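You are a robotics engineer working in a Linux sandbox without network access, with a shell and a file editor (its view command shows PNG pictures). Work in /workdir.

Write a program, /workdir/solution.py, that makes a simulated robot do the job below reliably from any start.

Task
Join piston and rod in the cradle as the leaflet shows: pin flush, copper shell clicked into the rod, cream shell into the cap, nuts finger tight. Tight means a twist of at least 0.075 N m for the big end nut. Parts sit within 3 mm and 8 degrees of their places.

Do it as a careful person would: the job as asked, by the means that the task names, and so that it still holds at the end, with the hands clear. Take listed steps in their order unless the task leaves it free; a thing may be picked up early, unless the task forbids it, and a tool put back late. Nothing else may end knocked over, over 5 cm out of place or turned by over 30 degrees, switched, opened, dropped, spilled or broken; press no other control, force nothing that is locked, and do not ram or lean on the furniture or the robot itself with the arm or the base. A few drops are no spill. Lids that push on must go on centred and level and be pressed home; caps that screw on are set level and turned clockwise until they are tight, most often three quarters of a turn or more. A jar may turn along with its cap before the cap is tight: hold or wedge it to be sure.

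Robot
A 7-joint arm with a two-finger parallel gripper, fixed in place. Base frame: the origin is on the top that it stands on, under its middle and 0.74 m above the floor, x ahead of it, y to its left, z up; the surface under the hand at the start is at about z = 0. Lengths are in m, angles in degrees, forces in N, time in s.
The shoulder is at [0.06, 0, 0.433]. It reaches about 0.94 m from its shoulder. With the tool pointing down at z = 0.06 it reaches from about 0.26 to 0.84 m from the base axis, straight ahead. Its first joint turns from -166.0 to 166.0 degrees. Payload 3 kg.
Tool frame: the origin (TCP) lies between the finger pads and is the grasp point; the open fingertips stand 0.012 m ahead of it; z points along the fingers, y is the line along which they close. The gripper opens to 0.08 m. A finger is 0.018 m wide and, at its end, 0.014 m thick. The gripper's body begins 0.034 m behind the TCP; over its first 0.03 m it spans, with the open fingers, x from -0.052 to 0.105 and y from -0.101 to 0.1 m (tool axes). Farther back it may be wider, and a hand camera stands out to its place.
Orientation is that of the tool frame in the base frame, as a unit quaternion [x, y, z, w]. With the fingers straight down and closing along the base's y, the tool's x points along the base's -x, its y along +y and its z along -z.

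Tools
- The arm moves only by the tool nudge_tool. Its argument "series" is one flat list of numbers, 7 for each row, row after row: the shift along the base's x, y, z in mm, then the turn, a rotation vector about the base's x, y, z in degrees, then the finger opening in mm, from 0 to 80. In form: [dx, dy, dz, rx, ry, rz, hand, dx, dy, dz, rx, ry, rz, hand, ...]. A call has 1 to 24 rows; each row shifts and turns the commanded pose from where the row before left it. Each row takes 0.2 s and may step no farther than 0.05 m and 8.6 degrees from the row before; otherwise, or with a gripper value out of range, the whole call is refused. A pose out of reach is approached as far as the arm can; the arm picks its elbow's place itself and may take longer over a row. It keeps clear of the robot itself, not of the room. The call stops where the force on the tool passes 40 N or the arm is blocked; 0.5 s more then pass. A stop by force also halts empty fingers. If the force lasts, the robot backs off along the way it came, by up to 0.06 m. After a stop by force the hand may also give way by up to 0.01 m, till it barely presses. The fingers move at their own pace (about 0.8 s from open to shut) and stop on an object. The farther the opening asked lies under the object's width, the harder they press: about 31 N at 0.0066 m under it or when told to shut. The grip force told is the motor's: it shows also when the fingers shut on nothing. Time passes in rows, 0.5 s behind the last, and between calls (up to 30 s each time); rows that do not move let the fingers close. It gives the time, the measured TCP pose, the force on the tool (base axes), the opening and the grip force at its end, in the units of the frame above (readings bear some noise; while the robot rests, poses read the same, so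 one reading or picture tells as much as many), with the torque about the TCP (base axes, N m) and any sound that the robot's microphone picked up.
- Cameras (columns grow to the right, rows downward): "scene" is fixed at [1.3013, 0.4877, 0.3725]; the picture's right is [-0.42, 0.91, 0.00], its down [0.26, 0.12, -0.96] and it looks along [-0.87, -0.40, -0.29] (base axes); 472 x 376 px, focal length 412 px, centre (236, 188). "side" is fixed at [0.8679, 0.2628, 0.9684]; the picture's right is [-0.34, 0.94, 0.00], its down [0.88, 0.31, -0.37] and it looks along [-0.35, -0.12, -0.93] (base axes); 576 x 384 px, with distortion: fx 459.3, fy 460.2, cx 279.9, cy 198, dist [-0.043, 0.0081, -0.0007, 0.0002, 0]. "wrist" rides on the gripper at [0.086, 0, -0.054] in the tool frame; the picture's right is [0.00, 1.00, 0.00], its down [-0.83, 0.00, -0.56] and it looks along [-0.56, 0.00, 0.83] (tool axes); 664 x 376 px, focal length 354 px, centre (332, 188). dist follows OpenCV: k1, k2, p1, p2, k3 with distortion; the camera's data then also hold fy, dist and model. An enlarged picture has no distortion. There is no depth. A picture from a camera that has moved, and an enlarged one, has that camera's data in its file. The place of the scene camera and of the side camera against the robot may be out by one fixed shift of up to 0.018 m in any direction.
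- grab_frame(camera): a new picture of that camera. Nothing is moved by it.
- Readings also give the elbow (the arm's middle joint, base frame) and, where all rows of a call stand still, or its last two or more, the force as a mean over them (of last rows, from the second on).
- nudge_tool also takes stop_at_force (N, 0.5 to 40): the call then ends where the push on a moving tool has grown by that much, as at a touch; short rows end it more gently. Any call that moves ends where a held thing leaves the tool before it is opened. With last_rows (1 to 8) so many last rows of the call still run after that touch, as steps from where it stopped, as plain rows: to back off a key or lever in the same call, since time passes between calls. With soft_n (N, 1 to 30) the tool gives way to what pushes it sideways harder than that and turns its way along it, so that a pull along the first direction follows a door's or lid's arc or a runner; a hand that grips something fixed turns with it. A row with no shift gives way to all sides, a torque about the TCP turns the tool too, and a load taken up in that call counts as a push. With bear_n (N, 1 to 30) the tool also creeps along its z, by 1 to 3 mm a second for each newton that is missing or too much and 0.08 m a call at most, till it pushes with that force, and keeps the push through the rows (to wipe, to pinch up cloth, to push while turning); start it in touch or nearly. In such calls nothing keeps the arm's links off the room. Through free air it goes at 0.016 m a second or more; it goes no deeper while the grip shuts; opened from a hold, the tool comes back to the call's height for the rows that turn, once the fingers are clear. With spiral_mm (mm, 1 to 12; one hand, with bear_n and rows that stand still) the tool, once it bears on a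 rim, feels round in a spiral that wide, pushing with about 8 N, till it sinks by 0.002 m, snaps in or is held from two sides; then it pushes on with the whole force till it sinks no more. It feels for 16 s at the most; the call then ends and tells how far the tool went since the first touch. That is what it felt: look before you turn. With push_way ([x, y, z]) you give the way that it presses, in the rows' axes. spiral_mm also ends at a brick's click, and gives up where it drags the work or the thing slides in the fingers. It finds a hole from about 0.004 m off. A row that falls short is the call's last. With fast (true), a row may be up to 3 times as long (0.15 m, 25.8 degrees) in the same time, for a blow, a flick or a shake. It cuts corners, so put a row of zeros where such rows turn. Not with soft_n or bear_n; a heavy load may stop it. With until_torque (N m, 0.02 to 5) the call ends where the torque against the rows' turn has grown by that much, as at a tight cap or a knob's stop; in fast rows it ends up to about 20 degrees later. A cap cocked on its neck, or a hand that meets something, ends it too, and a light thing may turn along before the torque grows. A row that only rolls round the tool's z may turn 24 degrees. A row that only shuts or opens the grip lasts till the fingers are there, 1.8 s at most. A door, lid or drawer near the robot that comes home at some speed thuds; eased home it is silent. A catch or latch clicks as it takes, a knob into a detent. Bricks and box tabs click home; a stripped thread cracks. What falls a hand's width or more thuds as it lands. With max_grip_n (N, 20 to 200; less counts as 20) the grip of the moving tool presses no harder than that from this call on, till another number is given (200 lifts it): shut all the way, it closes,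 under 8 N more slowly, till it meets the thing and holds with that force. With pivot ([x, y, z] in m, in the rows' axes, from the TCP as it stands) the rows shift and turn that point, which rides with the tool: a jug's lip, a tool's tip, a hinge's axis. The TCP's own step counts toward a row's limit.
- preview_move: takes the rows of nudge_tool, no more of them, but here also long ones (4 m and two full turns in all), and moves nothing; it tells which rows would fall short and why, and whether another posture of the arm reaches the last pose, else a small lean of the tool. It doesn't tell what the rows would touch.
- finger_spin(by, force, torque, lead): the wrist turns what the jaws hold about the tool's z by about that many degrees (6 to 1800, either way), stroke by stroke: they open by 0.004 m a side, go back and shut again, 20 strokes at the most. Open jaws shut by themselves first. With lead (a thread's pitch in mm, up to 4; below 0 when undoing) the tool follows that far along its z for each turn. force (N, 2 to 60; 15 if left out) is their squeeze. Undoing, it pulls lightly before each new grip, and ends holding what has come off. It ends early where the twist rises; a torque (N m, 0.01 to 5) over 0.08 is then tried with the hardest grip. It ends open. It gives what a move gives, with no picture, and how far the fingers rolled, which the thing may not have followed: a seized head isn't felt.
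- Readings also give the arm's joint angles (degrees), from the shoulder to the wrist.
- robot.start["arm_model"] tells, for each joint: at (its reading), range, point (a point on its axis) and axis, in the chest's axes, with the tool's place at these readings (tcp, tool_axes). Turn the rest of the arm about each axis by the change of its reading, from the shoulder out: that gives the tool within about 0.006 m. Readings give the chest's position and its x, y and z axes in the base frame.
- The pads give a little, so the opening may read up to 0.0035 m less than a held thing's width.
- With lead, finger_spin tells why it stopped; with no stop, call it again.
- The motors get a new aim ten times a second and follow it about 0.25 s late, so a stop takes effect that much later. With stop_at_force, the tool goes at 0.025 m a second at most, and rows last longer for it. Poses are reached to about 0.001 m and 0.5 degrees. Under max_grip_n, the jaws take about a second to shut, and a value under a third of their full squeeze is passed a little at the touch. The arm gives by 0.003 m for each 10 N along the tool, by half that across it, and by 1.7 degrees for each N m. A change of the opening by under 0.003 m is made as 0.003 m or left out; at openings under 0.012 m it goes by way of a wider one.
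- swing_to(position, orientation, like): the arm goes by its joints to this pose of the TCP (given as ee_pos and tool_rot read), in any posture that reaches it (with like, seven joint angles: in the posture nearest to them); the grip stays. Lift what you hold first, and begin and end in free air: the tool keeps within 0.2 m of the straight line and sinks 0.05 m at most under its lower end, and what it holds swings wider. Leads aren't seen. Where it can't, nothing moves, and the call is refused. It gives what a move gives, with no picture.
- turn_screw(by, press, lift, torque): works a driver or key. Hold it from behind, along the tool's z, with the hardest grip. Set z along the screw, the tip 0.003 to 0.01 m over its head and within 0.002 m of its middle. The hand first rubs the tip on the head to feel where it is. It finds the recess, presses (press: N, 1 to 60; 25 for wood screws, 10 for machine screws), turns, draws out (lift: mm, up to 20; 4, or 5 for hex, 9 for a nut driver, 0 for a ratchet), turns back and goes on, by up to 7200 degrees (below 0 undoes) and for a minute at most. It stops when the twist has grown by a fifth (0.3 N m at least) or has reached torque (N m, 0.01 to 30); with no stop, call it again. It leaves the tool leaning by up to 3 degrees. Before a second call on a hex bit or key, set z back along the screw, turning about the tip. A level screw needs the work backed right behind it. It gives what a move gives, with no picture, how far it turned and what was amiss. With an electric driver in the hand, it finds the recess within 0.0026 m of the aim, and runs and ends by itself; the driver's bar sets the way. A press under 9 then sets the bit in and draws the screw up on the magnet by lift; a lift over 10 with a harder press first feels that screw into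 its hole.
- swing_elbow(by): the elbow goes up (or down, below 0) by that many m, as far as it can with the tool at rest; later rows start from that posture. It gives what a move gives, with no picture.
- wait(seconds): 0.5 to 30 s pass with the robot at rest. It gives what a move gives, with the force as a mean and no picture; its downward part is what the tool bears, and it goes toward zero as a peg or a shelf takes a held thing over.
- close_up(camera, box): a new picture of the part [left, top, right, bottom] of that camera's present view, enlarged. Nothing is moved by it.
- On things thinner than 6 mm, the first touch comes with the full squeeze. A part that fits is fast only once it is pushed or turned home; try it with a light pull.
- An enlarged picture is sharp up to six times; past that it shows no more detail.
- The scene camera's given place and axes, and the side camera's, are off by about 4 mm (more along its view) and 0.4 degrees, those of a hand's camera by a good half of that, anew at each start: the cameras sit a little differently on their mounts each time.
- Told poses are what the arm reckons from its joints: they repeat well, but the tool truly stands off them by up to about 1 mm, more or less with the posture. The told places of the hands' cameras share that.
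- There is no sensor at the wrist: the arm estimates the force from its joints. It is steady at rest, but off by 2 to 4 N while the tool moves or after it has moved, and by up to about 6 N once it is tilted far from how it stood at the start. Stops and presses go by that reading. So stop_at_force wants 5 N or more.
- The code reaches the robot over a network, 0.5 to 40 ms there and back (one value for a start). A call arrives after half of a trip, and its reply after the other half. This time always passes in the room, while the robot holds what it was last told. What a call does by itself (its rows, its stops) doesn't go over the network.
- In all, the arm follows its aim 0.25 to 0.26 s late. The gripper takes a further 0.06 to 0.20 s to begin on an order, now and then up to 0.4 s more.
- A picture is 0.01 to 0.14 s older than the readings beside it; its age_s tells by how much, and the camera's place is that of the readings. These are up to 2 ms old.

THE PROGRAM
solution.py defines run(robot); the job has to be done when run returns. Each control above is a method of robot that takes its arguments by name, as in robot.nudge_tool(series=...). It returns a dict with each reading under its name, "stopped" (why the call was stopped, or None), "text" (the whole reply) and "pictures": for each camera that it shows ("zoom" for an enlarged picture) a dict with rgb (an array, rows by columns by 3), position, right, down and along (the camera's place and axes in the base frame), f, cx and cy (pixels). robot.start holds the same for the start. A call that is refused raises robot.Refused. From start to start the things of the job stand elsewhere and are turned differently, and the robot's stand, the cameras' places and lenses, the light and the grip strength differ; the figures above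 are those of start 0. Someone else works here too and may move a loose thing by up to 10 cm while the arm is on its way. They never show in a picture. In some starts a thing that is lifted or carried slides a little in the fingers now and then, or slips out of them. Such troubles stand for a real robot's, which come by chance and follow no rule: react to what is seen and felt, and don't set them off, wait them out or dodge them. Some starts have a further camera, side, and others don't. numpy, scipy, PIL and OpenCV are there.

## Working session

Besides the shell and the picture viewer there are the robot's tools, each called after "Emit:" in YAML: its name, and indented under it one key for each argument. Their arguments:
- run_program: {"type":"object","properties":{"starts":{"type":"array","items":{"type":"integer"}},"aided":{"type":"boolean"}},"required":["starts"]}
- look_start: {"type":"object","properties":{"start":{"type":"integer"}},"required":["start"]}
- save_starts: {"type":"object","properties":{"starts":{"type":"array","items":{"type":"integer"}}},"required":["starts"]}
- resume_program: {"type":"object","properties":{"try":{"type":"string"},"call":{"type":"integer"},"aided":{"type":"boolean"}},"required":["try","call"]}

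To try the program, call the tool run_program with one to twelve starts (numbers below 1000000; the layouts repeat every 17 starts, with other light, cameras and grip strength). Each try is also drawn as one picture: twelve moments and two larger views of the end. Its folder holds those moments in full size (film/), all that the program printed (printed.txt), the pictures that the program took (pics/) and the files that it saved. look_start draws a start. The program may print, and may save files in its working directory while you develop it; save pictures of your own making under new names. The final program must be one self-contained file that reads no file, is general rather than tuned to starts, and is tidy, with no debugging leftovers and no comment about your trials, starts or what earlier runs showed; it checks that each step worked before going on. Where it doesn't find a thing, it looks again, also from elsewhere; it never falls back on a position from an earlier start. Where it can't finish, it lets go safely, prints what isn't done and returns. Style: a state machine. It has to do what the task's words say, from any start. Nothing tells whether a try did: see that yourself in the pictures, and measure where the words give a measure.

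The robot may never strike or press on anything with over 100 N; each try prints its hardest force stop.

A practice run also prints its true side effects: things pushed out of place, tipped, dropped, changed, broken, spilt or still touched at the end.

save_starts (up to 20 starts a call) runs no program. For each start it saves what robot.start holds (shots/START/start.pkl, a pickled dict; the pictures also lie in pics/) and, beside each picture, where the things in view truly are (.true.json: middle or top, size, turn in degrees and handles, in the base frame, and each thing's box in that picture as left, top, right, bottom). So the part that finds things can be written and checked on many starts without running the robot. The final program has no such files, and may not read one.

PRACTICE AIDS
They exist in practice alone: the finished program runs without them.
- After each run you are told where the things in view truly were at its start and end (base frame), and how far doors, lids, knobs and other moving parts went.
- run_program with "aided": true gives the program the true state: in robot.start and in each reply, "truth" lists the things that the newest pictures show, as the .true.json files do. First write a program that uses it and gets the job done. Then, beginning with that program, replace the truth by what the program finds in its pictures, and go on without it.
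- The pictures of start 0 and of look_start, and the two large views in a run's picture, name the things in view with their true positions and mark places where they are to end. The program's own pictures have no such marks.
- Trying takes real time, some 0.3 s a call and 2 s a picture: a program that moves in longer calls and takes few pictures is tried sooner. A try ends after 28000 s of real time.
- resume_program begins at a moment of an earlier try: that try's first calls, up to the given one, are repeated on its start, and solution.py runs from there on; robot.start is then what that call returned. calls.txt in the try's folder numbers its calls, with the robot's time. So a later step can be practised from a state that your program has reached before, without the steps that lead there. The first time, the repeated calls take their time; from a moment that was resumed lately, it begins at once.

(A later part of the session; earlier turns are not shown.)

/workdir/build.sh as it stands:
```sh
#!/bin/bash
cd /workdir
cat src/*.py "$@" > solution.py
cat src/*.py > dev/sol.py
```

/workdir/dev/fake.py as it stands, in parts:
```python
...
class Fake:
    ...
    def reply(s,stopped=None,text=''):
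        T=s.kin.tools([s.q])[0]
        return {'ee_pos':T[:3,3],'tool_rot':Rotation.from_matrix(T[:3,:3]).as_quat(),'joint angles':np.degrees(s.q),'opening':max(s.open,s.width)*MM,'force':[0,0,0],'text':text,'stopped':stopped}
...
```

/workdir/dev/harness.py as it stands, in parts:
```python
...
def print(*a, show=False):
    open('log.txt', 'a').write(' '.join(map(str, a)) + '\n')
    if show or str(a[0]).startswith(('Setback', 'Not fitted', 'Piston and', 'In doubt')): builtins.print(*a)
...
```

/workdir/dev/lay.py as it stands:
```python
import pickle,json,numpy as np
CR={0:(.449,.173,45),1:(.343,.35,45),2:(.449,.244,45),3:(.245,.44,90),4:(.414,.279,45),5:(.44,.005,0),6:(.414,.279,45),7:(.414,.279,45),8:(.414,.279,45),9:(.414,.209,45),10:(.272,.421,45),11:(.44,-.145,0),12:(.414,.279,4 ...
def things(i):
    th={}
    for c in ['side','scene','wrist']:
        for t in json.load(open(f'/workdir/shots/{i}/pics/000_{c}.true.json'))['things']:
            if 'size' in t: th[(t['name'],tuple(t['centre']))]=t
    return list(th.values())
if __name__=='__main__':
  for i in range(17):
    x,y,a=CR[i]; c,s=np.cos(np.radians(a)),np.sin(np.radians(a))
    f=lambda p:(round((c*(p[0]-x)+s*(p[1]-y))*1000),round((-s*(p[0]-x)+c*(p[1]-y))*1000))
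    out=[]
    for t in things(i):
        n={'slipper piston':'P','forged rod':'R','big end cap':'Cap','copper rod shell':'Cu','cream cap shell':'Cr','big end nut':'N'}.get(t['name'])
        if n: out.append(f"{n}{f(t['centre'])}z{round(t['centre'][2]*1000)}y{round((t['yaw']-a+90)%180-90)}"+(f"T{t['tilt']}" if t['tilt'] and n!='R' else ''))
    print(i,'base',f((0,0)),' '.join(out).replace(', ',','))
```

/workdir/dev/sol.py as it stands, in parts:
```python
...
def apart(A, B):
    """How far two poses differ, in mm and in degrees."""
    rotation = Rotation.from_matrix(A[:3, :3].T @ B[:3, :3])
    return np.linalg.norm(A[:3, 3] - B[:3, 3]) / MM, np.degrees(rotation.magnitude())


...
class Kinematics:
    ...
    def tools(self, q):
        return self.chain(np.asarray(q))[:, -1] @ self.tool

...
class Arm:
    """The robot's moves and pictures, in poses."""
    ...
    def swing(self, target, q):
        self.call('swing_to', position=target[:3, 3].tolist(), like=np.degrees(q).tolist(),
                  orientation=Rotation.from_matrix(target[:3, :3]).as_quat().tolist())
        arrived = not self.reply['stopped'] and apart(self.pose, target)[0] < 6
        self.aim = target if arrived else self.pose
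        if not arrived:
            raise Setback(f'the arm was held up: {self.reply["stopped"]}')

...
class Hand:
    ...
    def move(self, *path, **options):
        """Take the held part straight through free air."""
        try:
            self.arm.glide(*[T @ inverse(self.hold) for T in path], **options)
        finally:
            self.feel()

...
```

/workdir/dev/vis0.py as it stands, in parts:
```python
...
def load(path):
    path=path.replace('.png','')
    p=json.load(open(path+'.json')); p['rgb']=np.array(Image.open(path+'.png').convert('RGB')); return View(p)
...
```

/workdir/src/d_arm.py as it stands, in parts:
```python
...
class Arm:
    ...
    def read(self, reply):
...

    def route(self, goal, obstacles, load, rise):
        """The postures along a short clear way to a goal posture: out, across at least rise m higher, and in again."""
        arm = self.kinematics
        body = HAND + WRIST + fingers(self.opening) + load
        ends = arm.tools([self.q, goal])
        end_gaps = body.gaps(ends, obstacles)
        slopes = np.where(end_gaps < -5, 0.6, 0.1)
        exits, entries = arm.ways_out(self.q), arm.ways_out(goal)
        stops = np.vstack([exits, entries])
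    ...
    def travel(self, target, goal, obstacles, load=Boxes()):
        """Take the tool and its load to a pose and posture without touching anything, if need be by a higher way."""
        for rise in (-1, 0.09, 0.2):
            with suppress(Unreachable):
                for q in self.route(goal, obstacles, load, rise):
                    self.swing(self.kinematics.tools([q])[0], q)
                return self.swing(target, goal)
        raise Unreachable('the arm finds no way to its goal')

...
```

```bash
cd /workdir; grep -n -A9 "plan ClickShell cream\|plan LayDown cream" runs/037_start616/log.txt | cut -c1-230 | head -30
```

```text
98:plan ClickShell cream shell cost 2.6 w19.6 skew (0, 0, 0) tilt -0 > 0 [-23.  38.  25. 139. -70.  16. -82.] [ 80.  48. -29. 115.  48.  29.  85.]
99-  track cream shell [353] 0.97/215 moved [ 0.02  0.08 -0.3 ] [0.08 0.04 0.07] sway [-0.  0.  0.]
100- #360 swing_to   [601.8 248.5 155. ] F [0.2, -0.7, 0.2] T [0.06, -0.04, 0.18] o0.0/26.3 [25, 32, 0, 120, -15, 22, -6] the held thing left the tool; the commanded pose is now the measured one ['stopped: the held thing left the 
101-Setback: the cream shell has slipped out of the fingers.
102- #361 nudge_tool [0. 0. 0. 0. 0. 0.] g6  [602.8 247.4 155.7] F [0.5, 0.0, 0.2] T [-0.06, 0.07, 0.14] o5.9/0.1   ['heard: thud, thud, thud, thud']
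103-  cradle fit 364 0.95/244 [0.44 0.17]
104-  cradle fit 364 0.95/244 [0.44 0.17]
105-== saved 364 t 543.8 real 644 cpu 119
106-  measure failed the cream shell is not where it seemed to be 403 [231.24   7.08  35.53]
107-  measure failed the cream shell is not where it seemed to be 412 [-73.92 -51.95  45.19]
```

View /workdir/runs/037_start616/film.png

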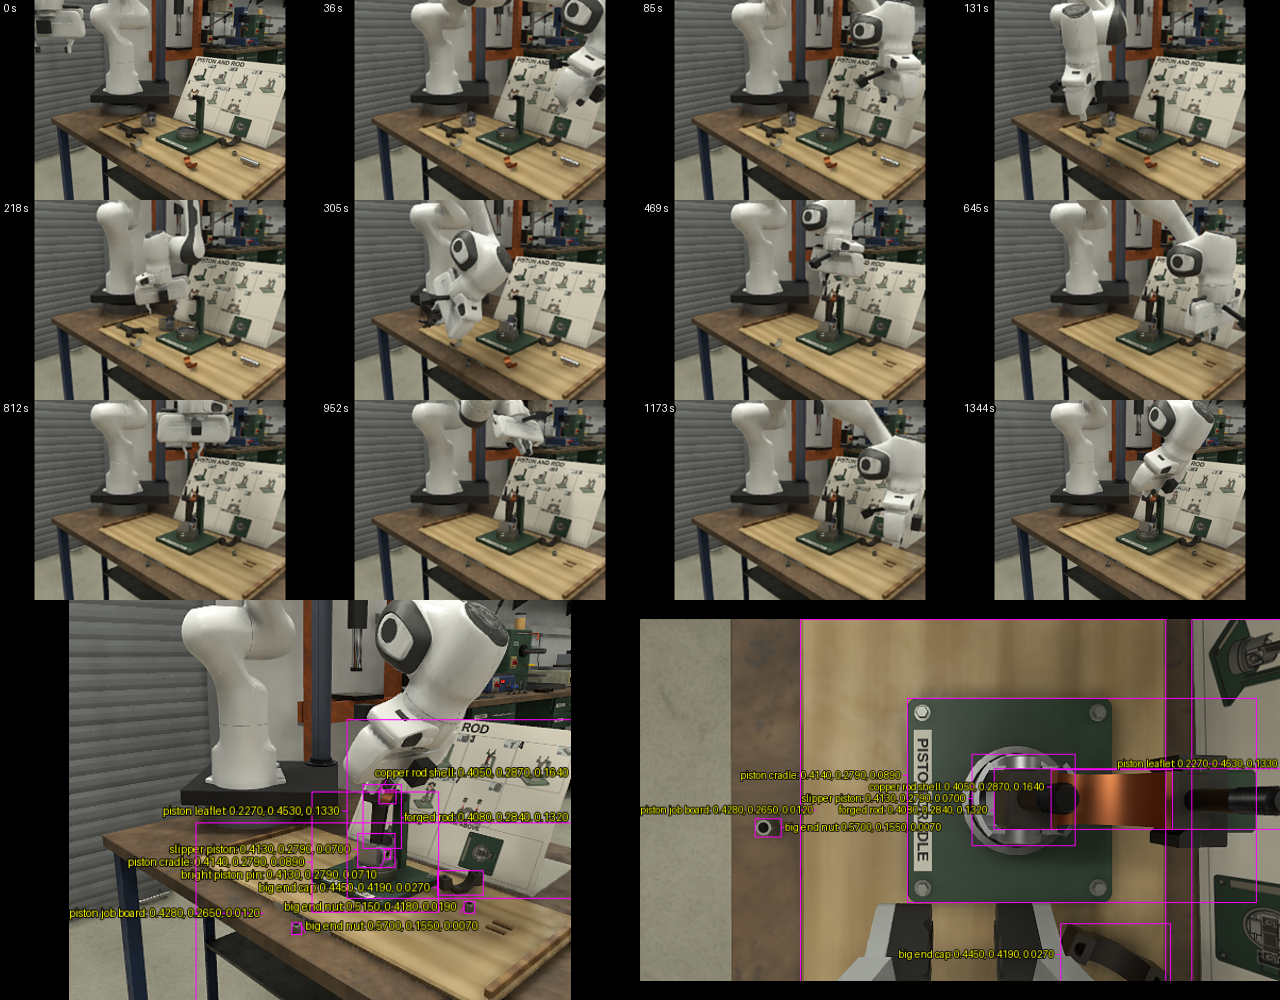

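```bash
cd /workdir; cat > dev/r_speed.py <<'E'

def run(robot):
    arm = Arm(robot); k = arm.kinematics
    for joint, d in [(0, 0.8), (0, -0.4), (0, -0.2), (0, -0.1), (0, -0.05), (0, -0.05), (6, 0.8), (6, -0.4), (6, -0.4), (3, -0.3), (3, 0.15), (3, 0.15)]:
        q = arm.q.copy(); q[joint] += d
        t, p = arm.reply['clock'], arm.pose
        arm.swing(k.tools([q])[0], q)
        print(joint, d, round(arm.reply['clock'] - t, 2), 's', round(apart(p, arm.pose)[0]), 'mm', np.round(np.degrees(arm.q - q), 1))
E
./build.sh dev/r_speed.py; sed -n 352,362p runs/037_start616/calls.txt
```

```text
352 523.0 s nudge_tool
353 523.1 s close_up
354 524.0 s nudge_tool
355 526.9 s nudge_tool
356 528.2 s nudge_tool
357 529.4 s nudge_tool
358 532.0 s swing_to
359 534.1 s swing_to
360 535.5 s swing_to
361 537.7 s nudge_tool
362 542.0 s nudge_tool
```

Emit:
run_program:
  starts: [0]
  aided: true

```text
start 0: the program ran to its end; ended at 15 s after 12 calls; force stops 0; side effects: none; picture: runs/038_start0/film.png
truly, at the start (base frame, m): slipper piston middle [0.349, 0.077, 0.036], turned -10.0 degrees; forged rod middle [0.379, -0.038, 0.022], turned -53.0 degrees; bright piston pin middle [0.604, 0.343, 0.02], turned -41.0 degrees; big end cap middle [0.53, 0.027, 0.027], turned 96.0 degrees; copper rod shell middle [0.49, 0.364, 0.023], turned -9.0 degrees; cream cap shell middle [0.545, 0.277, 0.023], turned -100.0 degrees; big end nut middle [0.648, 0.088, 0.007], turned -86.0 degrees; big end nut middle [0.757, 0.368, 0.007], turned -45.0 degrees; piston cradle middle [0.449, 0.173, 0.089], turned 45.0 degrees; piston job board middle [0.463, 0.159, 0.012], turned 45.0 degrees
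truly, at the end (base frame, m): slipper piston middle [0.349, 0.077, 0.036], turned -10.0 degrees; forged rod middle [0.379, -0.038, 0.022], turned -53.0 degrees; bright piston pin middle [0.604, 0.343, 0.02], turned -41.0 degrees; big end cap middle [0.53, 0.027, 0.027], turned 96.0 degrees; copper rod shell middle [0.49, 0.364, 0.023], turned -9.0 degrees; cream cap shell middle [0.545, 0.277, 0.023], turned -100.0 degrees; big end nut middle [0.648, 0.088, 0.007], turned -86.0 degrees; big end nut middle [0.757, 0.368, 0.007], turned -45.0 degrees; piston cradle middle [0.449, 0.173, 0.089], turned 45.0 degrees; piston job board middle [0.463, 0.159, 0.012], turned 45.0 degrees
0 0.8 2.0 s 354 mm [-2.7  0.1  2.8  0.   0.2  0.   0. ]
0 -0.4 1.4 s 182 mm [ 1.5  0.1 -1.6 -0.1 -0.4  0.   0.1]
0 -0.2 1.2 s 91 mm [ 5.2  0.  -5.3  0.  -0.6  0.   0.5]
0 -0.1 0.8 s 45 mm [ 2.5  0.  -2.6  0.  -0.4  0.   0.4]
0 -0.05 0.8 s 24 mm [ 1.3 -0.1 -1.3  0.  -0.2  0.   0.2]
0 -0.05 0.8 s 23 mm [ 1.3  0.  -1.3  0.  -0.2  0.   0. ]
6 0.8 1.8 s 1 mm [-3.1  0.   3.1  0.1  0.4  0.  -0.2]
6 -0.4 1.3 s 0 mm [ 1.   0.  -1.   0.  -0.2  0.   0.1]
6 -0.4 1.2 s 0 mm [ 1.1  0.  -1.   0.1 -0.2 -0.1  0. ]
3 -0.3 1.3 s 178 mm [-0.7  0.1  0.7 -0.3 -0.1  0.4  0.2]
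3 0.15 0.9 s 89 mm [-0.3  0.1  0.3  0.  -0.1 -0.1  0. ]
3 0.15 1.0 s 90 mm [-0.3 -0.1  0.3  0.1 -0.4 -0.1  0.5]
```

```bash
cd /workdir; grep -B1 "second nut has slipped" runs/029_start320/log.txt runs/031_start513/log.txt | cut -c1-170; echo; grep -h -B1 "has slipped" runs/02[7-9]_*/log.txt runs/03[0-7]_*/log.txt | grep -o "swing_to\|nudge_tool" | sort | uniq -c
```

```text
runs/029_start320/log.txt- #655 swing_to   [574.1 255.7 199.8] F [-0.2, -0.8, 7.2] T [-0.02, -0.13, -0.01] o0.0/31.7 [3, 26, 21, 128, -44, 19, -119] the held thing left t
runs/029_start320/log.txt:Setback: the second nut has slipped out of the fingers.
--
runs/031_start513/log.txt- #696 swing_to   [452.4 432.1 103.5] F [-2.6, 0.0, -1.4] T [-0.27, 0.25, -0.02] o0.0/25.7 [35, 58, 6, 80, 20, 82, -154] the held thing left the 
runs/031_start513/log.txt:Setback: the second nut has slipped out of the fingers.

     14 nudge_tool
     21 swing_to
```

```bash
cd /workdir; sed -n 1,135p src/a_geometry.py; grep -n "swing_to" -A12 dev/fake.py | head -40
```

```text
"""Join a piston and its connecting rod in the cradle, as the leaflet shows.

The parts are found and measured by fitting their outlines to pictures of the hand camera.
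A state machine then fetches, fits and checks them one after the other.
Poses are 4 x 4 matrices in m; the dimensions of the parts and of the hand are written in mm.
"""
from collections import Counter
from contextlib import contextmanager, suppress
from dataclasses import dataclass, replace
from functools import cache
from itertools import islice, product

import cv2
import numpy as np
from scipy.spatial import ConvexHull
from scipy.spatial.transform import Rotation

MM = 1e-3
EX, EY, EZ = np.eye(3)


# ---------------------------------------------------------------------------------- geometry

def pose(p=(0, 0, 0), R=np.eye(3)):
    T = np.eye(4)
    T[:3, :3], T[:3, 3] = R, p
    return T


def shift(x=0.0, y=0.0, z=0.0):
    """A shift given in mm."""
    return pose(np.array([x, y, z]) * MM)


def turn(x=0.0, y=0.0, z=0.0):
    """A turn given as a rotation vector in degrees."""
    return pose(R=Rotation.from_rotvec([x, y, z], degrees=True).as_matrix())


def twist(v):
    """The pose of a small shift (m) and turn (rad)."""
    return pose(v[:3], Rotation.from_rotvec(v[3:]).as_matrix())


def inverse(T):
    return pose(-T[:3, :3].T @ T[:3, 3], T[:3, :3].T)


def apply(T, X):
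    return np.asarray(X) @ T[:3, :3].T + T[:3, 3]


def moved(T, by):
    return pose(T[:3, 3] + by, T[:3, :3])


def unit(v):
    return v / np.linalg.norm(v, axis=-1, keepdims=True)


def angle(a, b):
    return np.degrees(np.arccos(np.clip(unit(a) @ unit(b), -1, 1)))


def apart(A, B):
    """How far two poses differ, in mm and in degrees."""
    rotation = Rotation.from_matrix(A[:3, :3].T @ B[:3, :3])
    return np.linalg.norm(A[:3, 3] - B[:3, 3]) / MM, np.degrees(rotation.magnitude())


def aligning(a, b):
    """The smallest turn that takes the direction a to b."""
    return pose(R=Rotation.align_vectors([b], [a])[0].as_matrix())


class Boxes:
    """Oriented boxes that stand in for things in collision tests."""

    def __init__(self, spans=()):
        spans = np.reshape(spans, (-1, 3, 2)) * MM
        self.half = (spans[..., 1] - spans[..., 0]) / 2
        self.frames = np.reshape([pose(c) for c in spans.mean(2)], (-1, 4, 4))

    @classmethod
    def of(cls, frames, half):
        boxes = cls()
        boxes.frames, boxes.half = frames, half
        return boxes

    def at(self, T):
        return Boxes.of(T @ self.frames, self.half)

    def grown(self, by):
        return Boxes.of(self.frames, self.half + by * MM)

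    def __add__(self, other):
        return Boxes.of(np.concatenate([self.frames, other.frames]), np.concatenate([self.half, other.half]))

    def gap(self, poses, other):
        """For each pose of these boxes, how far (mm, at least) they stay from all the other boxes."""
        return self.gaps(poses, other).min(1, initial=1000)

    def gaps(self, poses, other):
        """For each pose of these boxes, how far they stay from each of the other boxes."""
        poses = np.reshape(poses, (-1, 1, 4, 4))
        if len(poses) > 200:
            return np.vstack([self.gaps(half, other) for half in np.array_split(poses, 2)])
        frames = poses @ self.frames
        back = other.frames[:, :3, :3].transpose(0, 2, 1)
        R = back @ frames[:, :, None, :3, :3]
        t = (back @ (frames[:, :, None, :3, 3] - other.frames[:, :3, 3])[..., None])[..., 0]
        a, b = np.broadcast_to(self.half[:, None], t.shape), np.broadcast_to(other.half, t.shape)
        gaps = (np.abs(t) - b - (np.abs(R) @ a[..., None])[..., 0]).max(-1)
        near = gaps < 0.04
        R, t, a, b = R[near], t[near], a[near], b[near]
        own = R.transpose(0, 2, 1)
        axes = np.concatenate([own] + [np.cross(own, e) for e in np.eye(3)], 1)
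        length = np.linalg.norm(axes, axis=2)
        reach = np.abs(axes @ R) @ a[..., None] + np.abs(axes) @ b[..., None]
        along = (np.abs(axes @ t[..., None]) - reach)[..., 0] / np.maximum(length, 1e-3)
        gaps[near] = np.maximum(gaps[near], np.where(length > 1e-3, along, -1).max(1))
        return gaps.min(1, initial=1.0) / MM

    def block(self, eye, points):
        """Which of the points a box hides from the eye."""
        if len(points) > 4000:
            return np.concatenate([self.block(eye, half) for half in np.array_split(points, 2)])
        axes = self.frames[:, :3, :3]
        origin = ((eye - self.frames[:, None, :3, 3]) @ axes)
        way = (points - eye) @ axes + 1e-12
        low, high = (-self.half[:, None] - origin) / way, (self.half[:, None] - origin) / way
        enter, leave = np.minimum(low, high).max(2), np.maximum(low, high).min(2)
        return ((enter < leave) & (enter < 1) & (leave > 0)).any(0)


23:    def swing_to(s,position,orientation,like):
24-        s.aim=pose(position,Rotation.from_quat(orientation).as_matrix()); s.q=s.kin.solve(s.aim,np.radians(like),ease=0)[0][0]; s.swings+=1
25-        return s.reply()
26-    def finger_spin(s,by,**o):
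27-        s.width=0; s.open=21; return s.reply('the twist at the wrist rose to the torque asked for')
28-class Pic:
29-    def __init__(s,arm): s.pose=s.nominal=arm.pose@arm.mount; s.eye=s.pose[:3,3]; s.tool=arm.pose
30-Arm.picture=lambda s,*a:Pic(s)
31-Arm.mosaic=lambda s:Pic(s)
32-Sight.track=lambda s,part,v,strays,*a,**k:Fit(200,.9,strays[0] if part.engaged and 'nut' in part.name else part.pose)
33-def measure(s,part):
34-    v=[s.look_at(part)]; v.append(s.look_at(part,v)); return v
35-Sight.measure=measure
```

```bash
cd /workdir; cp -r src dev/src_037; python3 - <<'E'
p='src/d_arm.py'; s=open(p).read()
old=s[s.index("    def route(self"):s.index("    def route(self")+18]
s=s.replace('''    def route(self, goal''','''    def ease(self, target, q):
        """Swing in short stages, which keeps the speed down: a part that slips is then not thrown."""
        for between in np.linspace(self.q, q, int(apart(self.pose, target)[0] / 30) + 2)[1:-1]:
            with suppress(Unreachable):
                self.swing(self.kinematics.tools([between])[0], between)
        self.swing(target, q)

    def route(self, goal''')
old='''        for rise in (-1, 0.09, 0.2):
            with suppress(Unreachable):
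                for q in self.route(goal, obstacles, load, rise):
                    self.swing(self.kinematics.tools([q])[0], q)
                return self.swing(target, goal)
'''
new='''        move = self.ease if len(load.frames) else self.swing
        for rise in (-1, 0.09, 0.2):
            with suppress(Unreachable):
                for q in self.route(goal, obstacles, load, rise):
                    move(self.kinematics.tools([q])[0], q)
                return move(target, goal)
'''
assert old in s
open(p,'w').write(s.replace(old,new))
E
./build.sh; (cd dev; timeout 500 python3 fake.py 0 3 2>&1 | tail -8 | cut -c1-200); ./build.sh dev/harness.py
```

```text
0 OK 79s swings 321 | Sea:pis c2.6 8s | Sta:rod c3.7 | Ins:pin c3.4 | Lay:cop c3.6 | Cli:cop c2.1 | Lay:cre c2.8 | Cli:cre c0.8 | Lay:cap c5.1 8s | Fit:cap c2.0 | Lay:fir c3.6 6s | Run:fir c2.1 | Run:
3 OK 81s swings 391 | Sea:pis c3.0 | Sta:rod c4.0 | Ins:pin c4.3 | Lay:cop c3.6 | Cli:cop c2.3 | Lay:cap c3.4 | Cli:cre c0.8 | Lay:cap c4.3 8s | Fit:cap c2.2 | Lay:fir c3.2 | Run:fir c2.3 | Lay:sec c3
```

Emit:
run_program:
  starts: [616,513,320,408,619,624,625,627]

```text
start 616: the program ran to its end; ended at 1095 s after 757 calls; force stops 0; side effects: none; picture: runs/039_start616/film.png
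truly, at the start (base frame, m): slipper piston middle [0.262, 0.134, 0.036], turned 45.0 degrees; forged rod middle [0.344, 0.068, 0.022], turned -52.0 degrees; bright piston pin middle [0.569, 0.449, 0.02], turned -42.0 degrees; big end cap middle [0.445, 0.419, 0.027], turned -160.0 degrees; copper rod shell middle [0.591, 0.276, 0.023], turned -63.0 degrees; cream cap shell middle [0.465, 0.108, 0.023], turned 58.0 degrees; big end nut middle [0.57, 0.155, 0.007], turned 156.0 degrees; big end nut middle [0.515, 0.418, 0.019], turned -18.0 degrees
truly, at the end (base frame, m): slipper piston middle [0.413, 0.279, 0.069], turned 45.0 degrees; forged rod middle [0.408, 0.284, 0.132], turned -135.0 degrees; bright piston pin middle [0.413, 0.279, 0.071], turned 135.0 degrees; big end cap middle [0.403, 0.29, 0.19], turned 45.0 degrees; copper rod shell middle [0.405, 0.287, 0.164], turned 45.0 degrees; cream cap shell middle [0.403, 0.289, 0.186], turned 44.0 degrees; big end nut middle [0.57, 0.155, 0.007], turned 156.0 degrees; big end nut middle [0.515, 0.418, 0.019], turned -18.0 degrees; piston cradle middle [0.414, 0.279, 0.089], turned 45.0 degrees; piston job board middle [0.428, 0.265, 0.012], turned 45.0 degrees; piston leaflet middle [0.227, 0.453, 0.133], turned 46.0 degrees
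Setback: the pin has slipped out of the fingers.
Setback: the copper shell has slipped out of the fingers.
Setback: the cap has slipped out of the fingers.
Setback: the arm was held up: None.
Setback: the arm cannot get to a place to look from.
Setback: the arm cannot get to a place to look from.
Setback: the arm cannot get to a place to look from.
Setback: the arm cannot get to a place to look from.
Setback: the arm cannot get to a place to look from.
Not fitted: cap, first nut, second nut.

start 513: the program ran to its end; ended at 1520 s after 923 calls; force stops 0; side effects: none; picture: runs/039_start513/film.png
truly, at the start (base frame, m): slipper piston middle [0.219, 0.31, 0.036], turned 179.0 degrees; forged rod middle [0.345, 0.241, 0.022], turned -9.0 degrees; bright piston pin middle [0.235, 0.67, 0.02], turned 2.0 degrees; big end cap middle [0.434, 0.58, 0.017], turned -51.0 degrees; copper rod shell middle [0.149, 0.565, 0.023], turned 1.0 degrees; cream cap shell middle [0.349, 0.599, 0.023], turned 28.0 degrees; big end nut middle [0.217, 0.57, 0.019], turned 40.0 degrees; big end nut middle [0.435, 0.432, 0.007], turned 175.0 degrees; piston cradle middle [0.245, 0.44, 0.089], turned 90.0 degrees; piston job board middle [0.265, 0.44, 0.012], turned 90.0 degrees
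truly, at the end (base frame, m): slipper piston middle [0.246, 0.44, 0.069], turned -90.0 degrees; forged rod middle [0.238, 0.44, 0.132], turned 90.0 degrees; bright piston pin middle [0.246, 0.44, 0.071], turned 0.0 degrees; big end cap middle [0.23, 0.44, 0.19], turned 90.0 degrees; copper rod shell middle [0.234, 0.44, 0.164], turned -90.0 degrees; cream cap shell middle [0.23, 0.44, 0.186], turned 91.0 degrees; big end nut middle [0.199, 0.44, 0.197], turned 50.0 degrees; big end nut middle [0.258, 0.44, 0.205], turned 94.0 degrees; piston cradle middle [0.245, 0.44, 0.089], turned 90.0 degrees; piston job board middle [0.265, 0.44, 0.012], turned 90.0 degrees; piston leaflet middle [-0.088, 0.463, 0.133], turned 95.0 degrees
Setback: the copper shell is not where it seemed to be.
Setback: the cap has slipped out of the fingers.
Piston and rod are joined.

start 320: the program ran to its end; ended at 1408 s after 794 calls; force stops 0; side effects: none; picture: runs/039_start320/film.png
truly, at the start (base frame, m): slipper piston middle [0.277, 0.241, 0.036], turned 45.0 degrees; forged rod middle [0.309, 0.104, 0.022], turned -52.0 degrees; bright piston pin middle [0.534, 0.485, 0.02], turned -42.0 degrees; big end cap middle [0.686, 0.507, 0.015], turned -167.0 degrees; copper rod shell middle [0.457, 0.125, 0.011], turned 102.0 degrees; cream cap shell middle [0.41, 0.176, 0.023], turned -178.0 degrees; big end nut middle [0.538, 0.21, 0.007], turned 69.0 degrees; big end nut middle [0.616, 0.265, 0.007], turned -103.0 degrees; piston leaflet middle [0.198, 0.583, 0.133], turned 36.0 degrees; piston cradle middle [0.378, 0.315, 0.089], turned 45.0 degrees
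truly, at the end (base frame, m): slipper piston middle [0.378, 0.314, 0.069], turned 44.0 degrees; forged rod middle [0.373, 0.32, 0.132], turned -136.0 degrees; bright piston pin middle [0.378, 0.314, 0.071], turned 134.0 degrees; big end cap middle [0.367, 0.325, 0.19], turned -137.0 degrees; copper rod shell middle [0.37, 0.323, 0.164], turned -136.0 degrees; cream cap shell middle [0.367, 0.325, 0.186], turned -137.0 degrees; big end nut middle [0.387, 0.305, 0.205], turned 178.0 degrees; big end nut middle [0.346, 0.347, 0.198], turned -121.0 degrees; piston cradle middle [0.378, 0.315, 0.089], turned 45.0 degrees; piston job board middle [0.392, 0.301, 0.012], turned 45.0 degrees; piston leaflet middle [0.198, 0.583, 0.133], turned 36.0 degrees
Piston and rod are joined.

start 408: the program ran to its end; ended at 1678 s after 1035 calls; force stops 1, the hardest at 40 N; side effects: none; picture: runs/039_start408/film.png
truly, at the start (base frame, m): slipper piston middle [0.349, 0.077, 0.036], turned -10.0 degrees; forged rod middle [0.379, -0.038, 0.022], turned -53.0 degrees; bright piston pin middle [0.605, 0.343, 0.02], turned -41.0 degrees; big end cap middle [0.53, 0.027, 0.027], turned 96.0 degrees; copper rod shell middle [0.49, 0.364, 0.023], turned -9.0 degrees; cream cap shell middle [0.545, 0.276, 0.023], turned -100.0 degrees; big end nut middle [0.648, 0.087, 0.007], turned -86.0 degrees; big end nut middle [0.757, 0.367, 0.007], turned -45.0 degrees; piston cradle middle [0.449, 0.173, 0.089], turned 45.0 degrees; piston job board middle [0.463, 0.159, 0.012], turned 45.0 degrees
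truly, at the end (base frame, m): slipper piston middle [0.449, 0.173, 0.069], turned 44.0 degrees; forged rod middle [0.444, 0.178, 0.132], turned 44.0 degrees; bright piston pin middle [0.449, 0.172, 0.071], turned 134.0 degrees; big end cap middle [0.438, 0.184, 0.19], turned -136.0 degrees; copper rod shell middle [0.441, 0.181, 0.164], turned -136.0 degrees; cream cap shell middle [0.439, 0.184, 0.186], turned 44.0 degrees; big end nut middle [0.458, 0.164, 0.205], turned -122.0 degrees; big end nut middle [0.417, 0.206, 0.198], turned 62.0 degrees; piston cradle middle [0.449, 0.173, 0.089], turned 45.0 degrees; piston job board middle [0.463, 0.159, 0.012], turned 45.0 degrees; piston leaflet middle [0.296, 0.468, 0.133], turned 43.0 degrees
Setback: the copper shell has slipped out of the fingers.
Setback: the arm was held up: stopped in row 4: the force on the tool passed its limit at 40 N (the readings are from after the stop); the commanded pose is now the measured one.
Setback: the cream shell has slipped out of the fingers.
Piston and rod are joined.

start 619: the program ran to its end; ended at 1181 s after 666 calls; force stops 0; side effects: none; picture: runs/039_start619/film.png
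truly, at the start (base frame, m): slipper piston middle [0.273, 0.211, 0.036], turned -168.0 degrees; forged rod middle [0.344, 0.068, 0.022], turned -52.0 degrees; bright piston pin middle [0.569, 0.449, 0.02], turned -41.0 degrees; big end cap middle [0.496, 0.182, 0.027], turned 169.0 degrees; copper rod shell middle [0.506, 0.373, 0.023], turned 141.0 degrees; cream cap shell middle [0.443, 0.435, 0.023], turned 18.0 degrees; big end nut middle [0.755, 0.339, 0.007], turned 176.0 degrees; big end nut middle [0.523, 0.1, 0.007], turned 127.0 degrees; piston cradle middle [0.414, 0.279, 0.089], turned 45.0 degrees; piston job board middle [0.428, 0.265, 0.012], turned 45.0 degrees; piston leaflet middle [0.241, 0.549, 0.133], turned 52.0 degrees
truly, at the end (base frame, m): slipper piston middle [0.414, 0.279, 0.069], turned -136.0 degrees; forged rod middle [0.409, 0.284, 0.132], turned -136.0 degrees; bright piston pin middle [0.414, 0.279, 0.071], turned 134.0 degrees; big end cap middle [0.403, 0.29, 0.19], turned -136.0 degrees; copper rod shell middle [0.406, 0.287, 0.164], turned -136.0 degrees; cream cap shell middle [0.403, 0.29, 0.186], turned -136.0 degrees; big end nut middle [0.382, 0.312, 0.197], turned 122.0 degrees; big end nut middle [0.423, 0.27, 0.205], turned 118.0 degrees; piston cradle middle [0.414, 0.279, 0.089], turned 45.0 degrees; piston job board middle [0.428, 0.265, 0.012], turned 45.0 degrees; piston leaflet middle [0.241, 0.549, 0.133], turned 52.0 degrees
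Piston and rod are joined.

start 624: the program ran to its end; ended at 1325 s after 750 calls; force stops 0; side effects: none; picture: runs/039_start624/film.png
truly, at the start (base frame, m): slipper piston middle [0.303, 0.178, 0.036], turned -63.0 degrees; forged rod middle [0.344, 0.068, 0.022], turned -52.0 degrees; bright piston pin middle [0.569, 0.449, 0.02], turned -41.0 degrees; big end cap middle [0.501, 0.072, 0.015], turned -44.0 degrees; copper rod shell middle [0.486, 0.148, 0.023], turned -59.0 degrees; cream cap shell middle [0.599, 0.231, 0.023], turned 44.0 degrees; big end nut middle [0.738, 0.458, 0.007], turned 135.0 degrees; big end nut middle [0.615, 0.551, 0.007], turned 171.0 degrees; piston leaflet middle [0.212, 0.501, 0.133], turned 53.0 degrees; piston cradle middle [0.414, 0.279, 0.089], turned 45.0 degrees
truly, at the end (base frame, m): slipper piston middle [0.414, 0.279, 0.069], turned 44.0 degrees; forged rod middle [0.408, 0.284, 0.132], turned -136.0 degrees; bright piston pin middle [0.414, 0.279, 0.071], turned 134.0 degrees; big end cap middle [0.402, 0.29, 0.19], turned 44.0 degrees; copper rod shell middle [0.405, 0.287, 0.164], turned -136.0 degrees; cream cap shell middle [0.403, 0.289, 0.186], turned 44.0 degrees; big end nut middle [0.422, 0.27, 0.205], turned -124.0 degrees; big end nut middle [0.382, 0.312, 0.197], turned -121.0 degrees; piston cradle middle [0.414, 0.279, 0.089], turned 45.0 degrees; piston job board middle [0.428, 0.265, 0.012], turned 45.0 degrees; piston leaflet middle [0.212, 0.501, 0.133], turned 53.0 degrees
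Setback: the copper shell has slipped out of the fingers.
Piston and rod are joined.

start 625: the program ran to its end; ended at 2177 s after 1426 calls; force stops 0; side effects: none; picture: runs/039_start625/film.png
truly, at the start (base frame, m): slipper piston middle [0.34, 0.23, 0.036], turned 90.0 degrees; forged rod middle [0.445, 0.241, 0.022], turned -12.0 degrees; bright piston pin middle [0.335, 0.67, 0.02], turned 3.0 degrees; big end cap middle [0.508, 0.571, 0.027], turned 15.0 degrees; copper rod shell middle [0.36, 0.33, 0.023], turned -92.0 degrees; cream cap shell middle [0.391, 0.575, 0.023], turned -4.0 degrees; big end nut middle [0.466, 0.361, 0.019], turned -14.0 degrees; big end nut middle [0.534, 0.47, 0.007], turned 176.0 degrees; piston leaflet middle [0.087, 0.458, 0.133], turned 89.0 degrees; piston cradle middle [0.345, 0.44, 0.089], turned 90.0 degrees; piston job board middle [0.365, 0.44, 0.012], turned 90.0 degrees
truly, at the end (base frame, m): slipper piston middle [0.346, 0.44, 0.069], turned 89.0 degrees; forged rod middle [0.338, 0.44, 0.132], turned 89.0 degrees; bright piston pin middle [0.346, 0.44, 0.071], turned -1.0 degrees; big end cap middle [0.33, 0.44, 0.19], turned 89.0 degrees; copper rod shell middle [0.334, 0.44, 0.164], turned 89.0 degrees; cream cap shell middle [0.33, 0.44, 0.186], turned 88.0 degrees; big end nut middle [0.3, 0.44, 0.198], turned -77.0 degrees; big end nut middle [0.358, 0.439, 0.205], turned 52.0 degrees; piston cradle middle [0.345, 0.44, 0.089], turned 90.0 degrees; piston job board middle [0.365, 0.44, 0.012], turned 90.0 degrees; piston leaflet middle [0.087, 0.458, 0.133], turned 89.0 degrees
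Setback: the piston has slipped out of the fingers.
Setback: the pin has slipped out of the fingers.
Setback: the pin has been moved.
Setback: the pin has been moved.
Setback: the pin cannot be got at.
Setback: the pin has slipped out of the fingers.
Setback: the cream shell has slipped out of the fingers.
Setback: the cap has slipped out of the fingers.
Piston and rod are joined.

start 627: the program ran to its end; ended at 1251 s after 658 calls; force stops 0; side effects: none; picture: runs/039_start627/film.png
truly, at the start (base frame, m): slipper piston middle [0.362, 0.239, 0.036], turned -12.0 degrees; forged rod middle [0.202, 0.139, 0.022], turned -65.0 degrees; bright piston pin middle [0.428, 0.52, 0.02], turned -42.0 degrees; big end cap middle [0.358, 0.45, 0.027], turned 128.0 degrees; copper rod shell middle [0.604, 0.513, 0.011], turned -10.0 degrees; cream cap shell middle [0.445, 0.303, 0.023], turned 27.0 degrees; big end nut middle [0.634, 0.424, 0.007], turned 142.0 degrees; big end nut middle [0.345, 0.499, 0.019], turned 46.0 degrees
truly, at the end (base frame, m): slipper piston middle [0.272, 0.35, 0.069], turned 44.0 degrees; forged rod middle [0.267, 0.355, 0.132], turned -136.0 degrees; bright piston pin middle [0.272, 0.349, 0.071], turned 134.0 degrees; big end cap middle [0.261, 0.361, 0.19], turned -136.0 degrees; copper rod shell middle [0.264, 0.358, 0.164], turned 44.0 degrees; cream cap shell middle [0.262, 0.361, 0.186], turned 43.0 degrees; big end nut middle [0.281, 0.34, 0.205], turned 112.0 degrees; big end nut middle [0.24, 0.383, 0.198], turned 3.0 degrees; piston cradle middle [0.272, 0.35, 0.089], turned 45.0 degrees; piston job board middle [0.286, 0.336, 0.012], turned 45.0 degrees; piston leaflet middle [0.069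, 0.553, 0.133], turned 50.0 degrees
Piston and rod are joined.
```

```bash
cd /workdir; tail -32 runs/039_start616/log.txt | cut -c1-260; echo; tail -8 runs/039_start616/calls.txt
```

```text
  cradle fit 647 0.91/210 [0.38 0.12]
  cradle fit 647 0.91/210 [0.38 0.14]
== saved 647 t 859.6 real 956 cpu 161
  measure cap [685, 689] 0.83/294 [-73.7  -91.15  31.04] up [-0.96  0.26  0.  ] moved [0.47 0.35 1.47]
== saved 689 t 894.4 real 1002 cpu 169
  track rod [692, 695] 0.68/215 moved [-0.04 -0.1   0.03] [ 0.31  0.14 -0.11] sway [ 0.03 -0.2  -0.26]
  measure cap [697, 701] 0.78/225 [-73.8  -91.13  31.24] up [-0.97  0.26 -0.  ] moved [-0.09 -0.06  0.2 ]
plan FitCap cap cost 5.0 w74.8 skew (0, 0, 0) tilt -18 > 80 [ -32.   44.   41.  137.  -42.   33. -178.] [ 43.  52.  -0.  79.  -3. 129.   4.]
  track cap [706] 0.71/105 moved [-0.02  0.15 -0.48] [-0.07 -0.01  0.18] sway [ 0.  0. -0.]
 #708 nudge_tool [ -8.48   1.86 -26.62   0.     0.     0.  ] g80 {'stop_at_force': 7} [424.  158.6  38.9] F [0.2, -0.2, -1.1] T [-0.06, 0.18, 0.06] o79.8/0.3  stopped in row 12: FORCE's line, as far along as the tool got 
  track cap [740] 0.65/77 moved [ 5.14 -0.52 -2.19] [-0.15 11.77  0.02] sway [-0.02 -0.04  0.02]
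  track cap [742] 0.66/76 moved [ 0.42  0.17 -0.19] [-0.05 -0.84 -0.04] sway [ 0.05  0.13 -0.02]
push cap 0.75 0.3
 #746 nudge_tool [28.6  27.96 -0.69  0.    0.    0.  ] g80  [435.  319.8 185.1] F [-2.1, 0.2, -2.6] T [-0.13, 0.49, 0.03] o80.1/0.1   ['out of reach, approached as far as the arm can: row 2 (row 2: the arm is stretched; short by 0.009 m and 0.0 degrees)']
 #747 nudge_tool [ 5.98  5.95  0.03 -0.19  0.03  0.03] g80  [434.7 319.4 185.1] F [-1.8, 1.0, -2.6] T [-0.08, 0.5, 0.03] o80.1/0.0   ['out of reach, approached as far as the arm can: row 1 (row 1: the arm is stretched; short by 0.009 m and 0.0 degrees)']
Setback: the arm was held up: None.
 #749 nudge_tool [17.89 17.45 59.6   0.    0.    0.  ] g80 {'stop_at_force': 8} [434.7 319.6 185. ] F [-1.9, 1.0, -2.8] T [-0.14, 0.52, 0.08] o80.1/0.0   ['out of reach, approached as far as the arm can: row 1 (row 1: the arm is stretched; short by 0.004 m and
== saved 749 t 969.1 real 1108 cpu 190
Setback: the arm cannot get to a place to look from.
 #751 nudge_tool [17.84 17.51 59.56  0.    0.    0.  ] g80 {'stop_at_force': 8} [434.9 319.6 185.4] F [-2.2, 0.9, -2.9] T [-0.15, 0.54, 0.11] o80.1/0.0   ['out of reach, approached as far as the arm can: row 1 (row 1: the arm is stretched; short by 0.004 m and
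== saved 751 t 1000.6 real 1159 cpu 223
Setback: the arm cannot get to a place to look from.
 #753 nudge_tool [17.88 17.46 59.57  0.    0.    0.  ] g80 {'stop_at_force': 8} [434.5 319.3 186.5] F [-1.5, 0.3, -1.9] T [-0.19, 0.43, 0.08] o80.1/0.1   ['out of reach, approached as far as the arm can: row 1 (row 1: the arm is stretched; short by 0.005 m and
== saved 753 t 1032.1 real 1207 cpu 254
Setback: the arm cannot get to a place to look from.
 #755 nudge_tool [17.88 17.46 59.57  0.    0.    0.  ] g80 {'stop_at_force': 8} [435.4 320.4 186.1] F [-2.9, -0.6, -2.5] T [-0.24, 0.47, 0.08] o80.1/0.1   ['out of reach, approached as far as the arm can: row 1 (row 1: the arm is stretched; short by 0.004 m an
== saved 755 t 1063.5 real 1255 cpu 287
Setback: the arm cannot get to a place to look from.
 #757 nudge_tool [17.85 17.5  59.68  0.    0.    0.  ] g80 {'stop_at_force': 8} [435.2 320.2 186.4] F [-2.9, -0.6, -3.0] T [-0.24, 0.49, 0.1] o80.1/0.1   ['out of reach, approached as far as the arm can: row 1 (row 1: the arm is stretched; short by 0.004 m and
== saved 757 t 1095.0 real 1305 cpu 319
Setback: the arm cannot get to a place to look from.
Not fitted: cap, first nut, second nut.

750 999.9 s nudge_tool
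751 1000.6 s nudge_tool
752 1031.3 s nudge_tool
753 1032.1 s nudge_tool
754 1062.8 s nudge_tool
755 1063.5 s nudge_tool
756 1094.3 s nudge_tool
757 1095.0 s nudge_tool
```

```bash
cd /workdir; grep -B12 -A8 "Setback: the arm was held up" runs/039_start408/log.txt | cut -c1-260
```

```text
  redness 0.81
  measure copper shell [382, 384] 0.85/340 [234.15  22.91  24.87] up [ 0.   -0.1  -0.99] moved [0.18 0.43 1.83]
== saved 384 t 492.9 real 576 cpu 112
  track rod [386, 388] 0.61/157 moved [-0.2  -0.18  0.13] [ 0.16 -0.14 -0.35] sway [0.11 0.14 0.46]
  redness 0.85
  redness 0.86
  measure copper shell [390, 393] 0.92/415 [234.17  22.51  24.68] up [-0.  -0.1 -1. ] moved [ 0.29 -0.27 -0.18]
plan LayDown copper shell cost 10.2 w43 skew (0, 0, 0) tilt -25 > 51 [ 55.  50. -21. 110. -33.  10.  79.] [ 6. 61.  3. 81. 48. 70. 38.]
  track copper shell [397] 0.97/252 moved [-0.07 -0.09 -0.11] [-0.09  0.2  -0.07] sway [-0.  0. -0.]
 #400 nudge_tool [ 11.15  -3.4  -25.46   0.     0.     0.  ] g53 {'stop_at_force': 7} [593.2 355.2  31.1] F [-2.4, 0.5, 5.5] T [-0.01, -0.2, 0.19] o52.8/0.1  stopped in row 12: FORCE's line, as far along as the tool got 
  track copper shell [416] 0.97/198 moved [ 3.17 -0.3  -0.64] [ -0.04 -21.5    0.32] sway [0.12 0.05 0.06]
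 #417 nudge_tool [  1.14  -1.39 -37.84  18.77  10.49   0.12] g0  [658.4 215.6  39.9] F [-2.7, -0.5, 6.4] T [-0.7, -0.27, -0.17] o39.8/31.9  stopped in row 4: the force on the tool passed its limit at 40 N (the readings are from after the stop); the commanded p
Setback: the arm was held up: stopped in row 4: the force on the tool passed its limit at 40 N (the readings are from after the stop); the commanded pose is now the measured one.
push copper shell 0.85 0.2
  cradle fit 444 0.95/239 [1.47 0.11]
  cradle fit 444 0.95/239 [1.48 0.11]
== saved 444 t 572.5 real 644 cpu 121
  track rod [446, 449] 0.57/145 moved [-0.02  0.8  -0.47] [ 0.31 -0.08  0.  ] sway [0.09 0.18 0.46]
  redness 0.86
  redness 0.85
  measure copper shell [452, 455] 0.92/410 [234.13  22.18  24.85] up [ 0.   -0.1  -0.99] moved [-0.06  0.19 -0.24]
```

```bash
cd /workdir; grep -n -E "pin|Setback" runs/039_start625/log.txt | sed -n 2,40p | cut -c1-200
```

```text
26:Setback: the piston has slipped out of the fingers.
85:  measure pin [304, 307] 0.87/307 [229.94   9.38  20.11] up [-0.01  0.    1.  ] moved [ 0.06 -0.23 -0.26]
86:plan InsertPin pin cost 3.6 w16 skew (0, 0, 0) tilt -23 > -24 [ 82.  56. -14.  96.  74.  18. -83.] [  71.   31.  -16.  138.  113.   22. -142.]
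87:  track pin [311] 0.83/131 moved [-0.   -0.08  0.38] [-0.03 -0.14 -0.09] sway [-0.  0. -0.]
89:Setback: the pin has slipped out of the fingers.
93:  measure pin [372, 377] 0.54/121 [-47.66 -51.27  30.08] up [-0.15  0.    0.99] moved [-3.02 -1.64 -1.3 ]
96:  measure pin [386, 391] 0.76/238 [-46.44 -54.25  31.85] up [ 0.06 -0.    1.  ] moved [2.98 1.23 1.78]
97:plan LayDown pin cost 6.5 w16 skew (0, 0, 0) tilt 16 > 12 [  -1.   49.   34.  127.  -84.   12. -159.] [ 29.  37.   1. 128.  -1.  27.   1.]
98:  track pin [397] 0.44/26 moved [-0.48 -0.13  0.06] [0.   0.07 0.09] sway [-0.  0. -0.]
99:Setback: the pin has been moved.
103:  measure pin [443, 449] 0.66/166 [-45.92 -54.19  31.91] up [ 0.01 -0.    1.  ] moved [1.29 7.33 1.78]
106:  measure pin [458, 463] 0.57/130 [-46.13 -56.98  34.03] up [-0.15  0.    0.99] moved [ 2.78 -0.21  2.12]
107:plan InsertPin pin cost 4.1 w16 skew (0, 0, 0) tilt -12 > -20 [ 21.  37.  19. 136. -15.   3. -48.] [  41.   55.   28.   91.  -37.   63. -184.]
108:  track pin [467] 0.24/-32 moved [0.39 2.04 0.52] [-0.   -0.02  0.12] sway [-0. -0. -0.]
109:Setback: the pin has been moved.
113:  measure pin [509, 514] 0.90/293 [-46.2  -54.15  32.15] up [0. 0. 1.] moved [ 0.05 -0.37 -0.15]
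116:  measure pin [523, 528] 0.52/96 [-45.18 -54.18  30.41] up [-0.12 -0.    0.99] moved [ 0.03  1.02 -1.74]
117:Setback: the pin cannot be got at.
122:  measure pin [541, 546] 0.62/144 [-45.77 -55.14  33.3 ] up [-0.1  0.   1. ] moved [ 0.96 -0.59  2.89]
123:plan LayDown pin cost 5.4 w16 skew (0, 0, 0) tilt 30 > 24 [ 64.  37. -14. 128. 119.  24.  37.] [ 27.  40.   0. 120.  16.  43.  14.]
124:  track pin [552] 0.46/37 moved [0.02 0.15 0.11] [-0.   -0.12  0.56] sway [-0.  0. -0.]
125:  track pin [567] 0.61/45 moved [ 0.12  0.05 -1.03] [ 0.01 -2.77 -0.03] sway [ 0.02 -0.05  0.06]
127:push pin 0.87 0.2
128:  measure pin [574, 577] 0.82/290 [-201.12 -128.94   20.42] up [ 0.01 -0.    1.  ] moved [-1.06 -1.12  0.53]
131:  measure pin [584, 587] 0.89/349 [-200.99 -129.05   19.89] up [-0.01  0.    1.  ] moved [ 0.12  0.13 -0.52]
132:plan InsertPin pin cost 1.2 w16 skew (0, 0, 0) tilt -20 > -20 [  17.   43.    8.  115.    4.   41. -160.] [  41.   55.   28.   91.  -37.   63. -184.]
133:  track pin [592] 0.88/137 moved [-0.23 -0.24  0.37] [ 0.03 -0.12 -0.36] sway [ 0.  0. -0.]
135:Setback: the pin has slipped out of the fingers.
139:  measure pin [638, 642] 0.90/356 [-203.84 -143.02   20.1 ] up [0. 0. 1.] moved [ 0.34 -0.42 -0.63]
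142:  measure pin [650, 653] 0.92/362 [-203.96 -142.83   20.17] up [0. 0. 1.] moved [-0.19 -0.13  0.07]
143:plan InsertPin pin cost 1.1 w16 skew (0, 0, 0) tilt -20 > -20 [  17.   44.    8.  113.    3.   42. -160.] [  41.   55.   28.   91.  -37.   63. -184.]
144:  track pin [657] 0.90/159 moved [-0.04 -0.08  0.11] [-0.05  0.36 -0.21] sway [-0. -0. -0.]
145:  track pin [679] 0.86/83 moved [-0.73  0.04  0.25] [-0.02  0.28  0.36] sway [ 0.12 -0.05 -0.03]
146:  track pin [681] 0.90/92 moved [-0.11 -0.28 -0.49] [-0.02  1.51 -0.28] sway [ 0.15  0.   -0.01]
147:push pin 0.23 0.3
149:  track pin [694, 697] 0.90/144 moved [-0.58 -0.05 -0.02] [ 0.   -0.01 -0.01] sway [-0.01 -0.11 -0.18]
150:inspect pin [-0.58 -0.05 -0.02] [ 0.   -0.01 -0.01]
198:Setback: the cream shell has slipped out of the fingers.
227:Setback: the cap has slipped out of the fingers.
```

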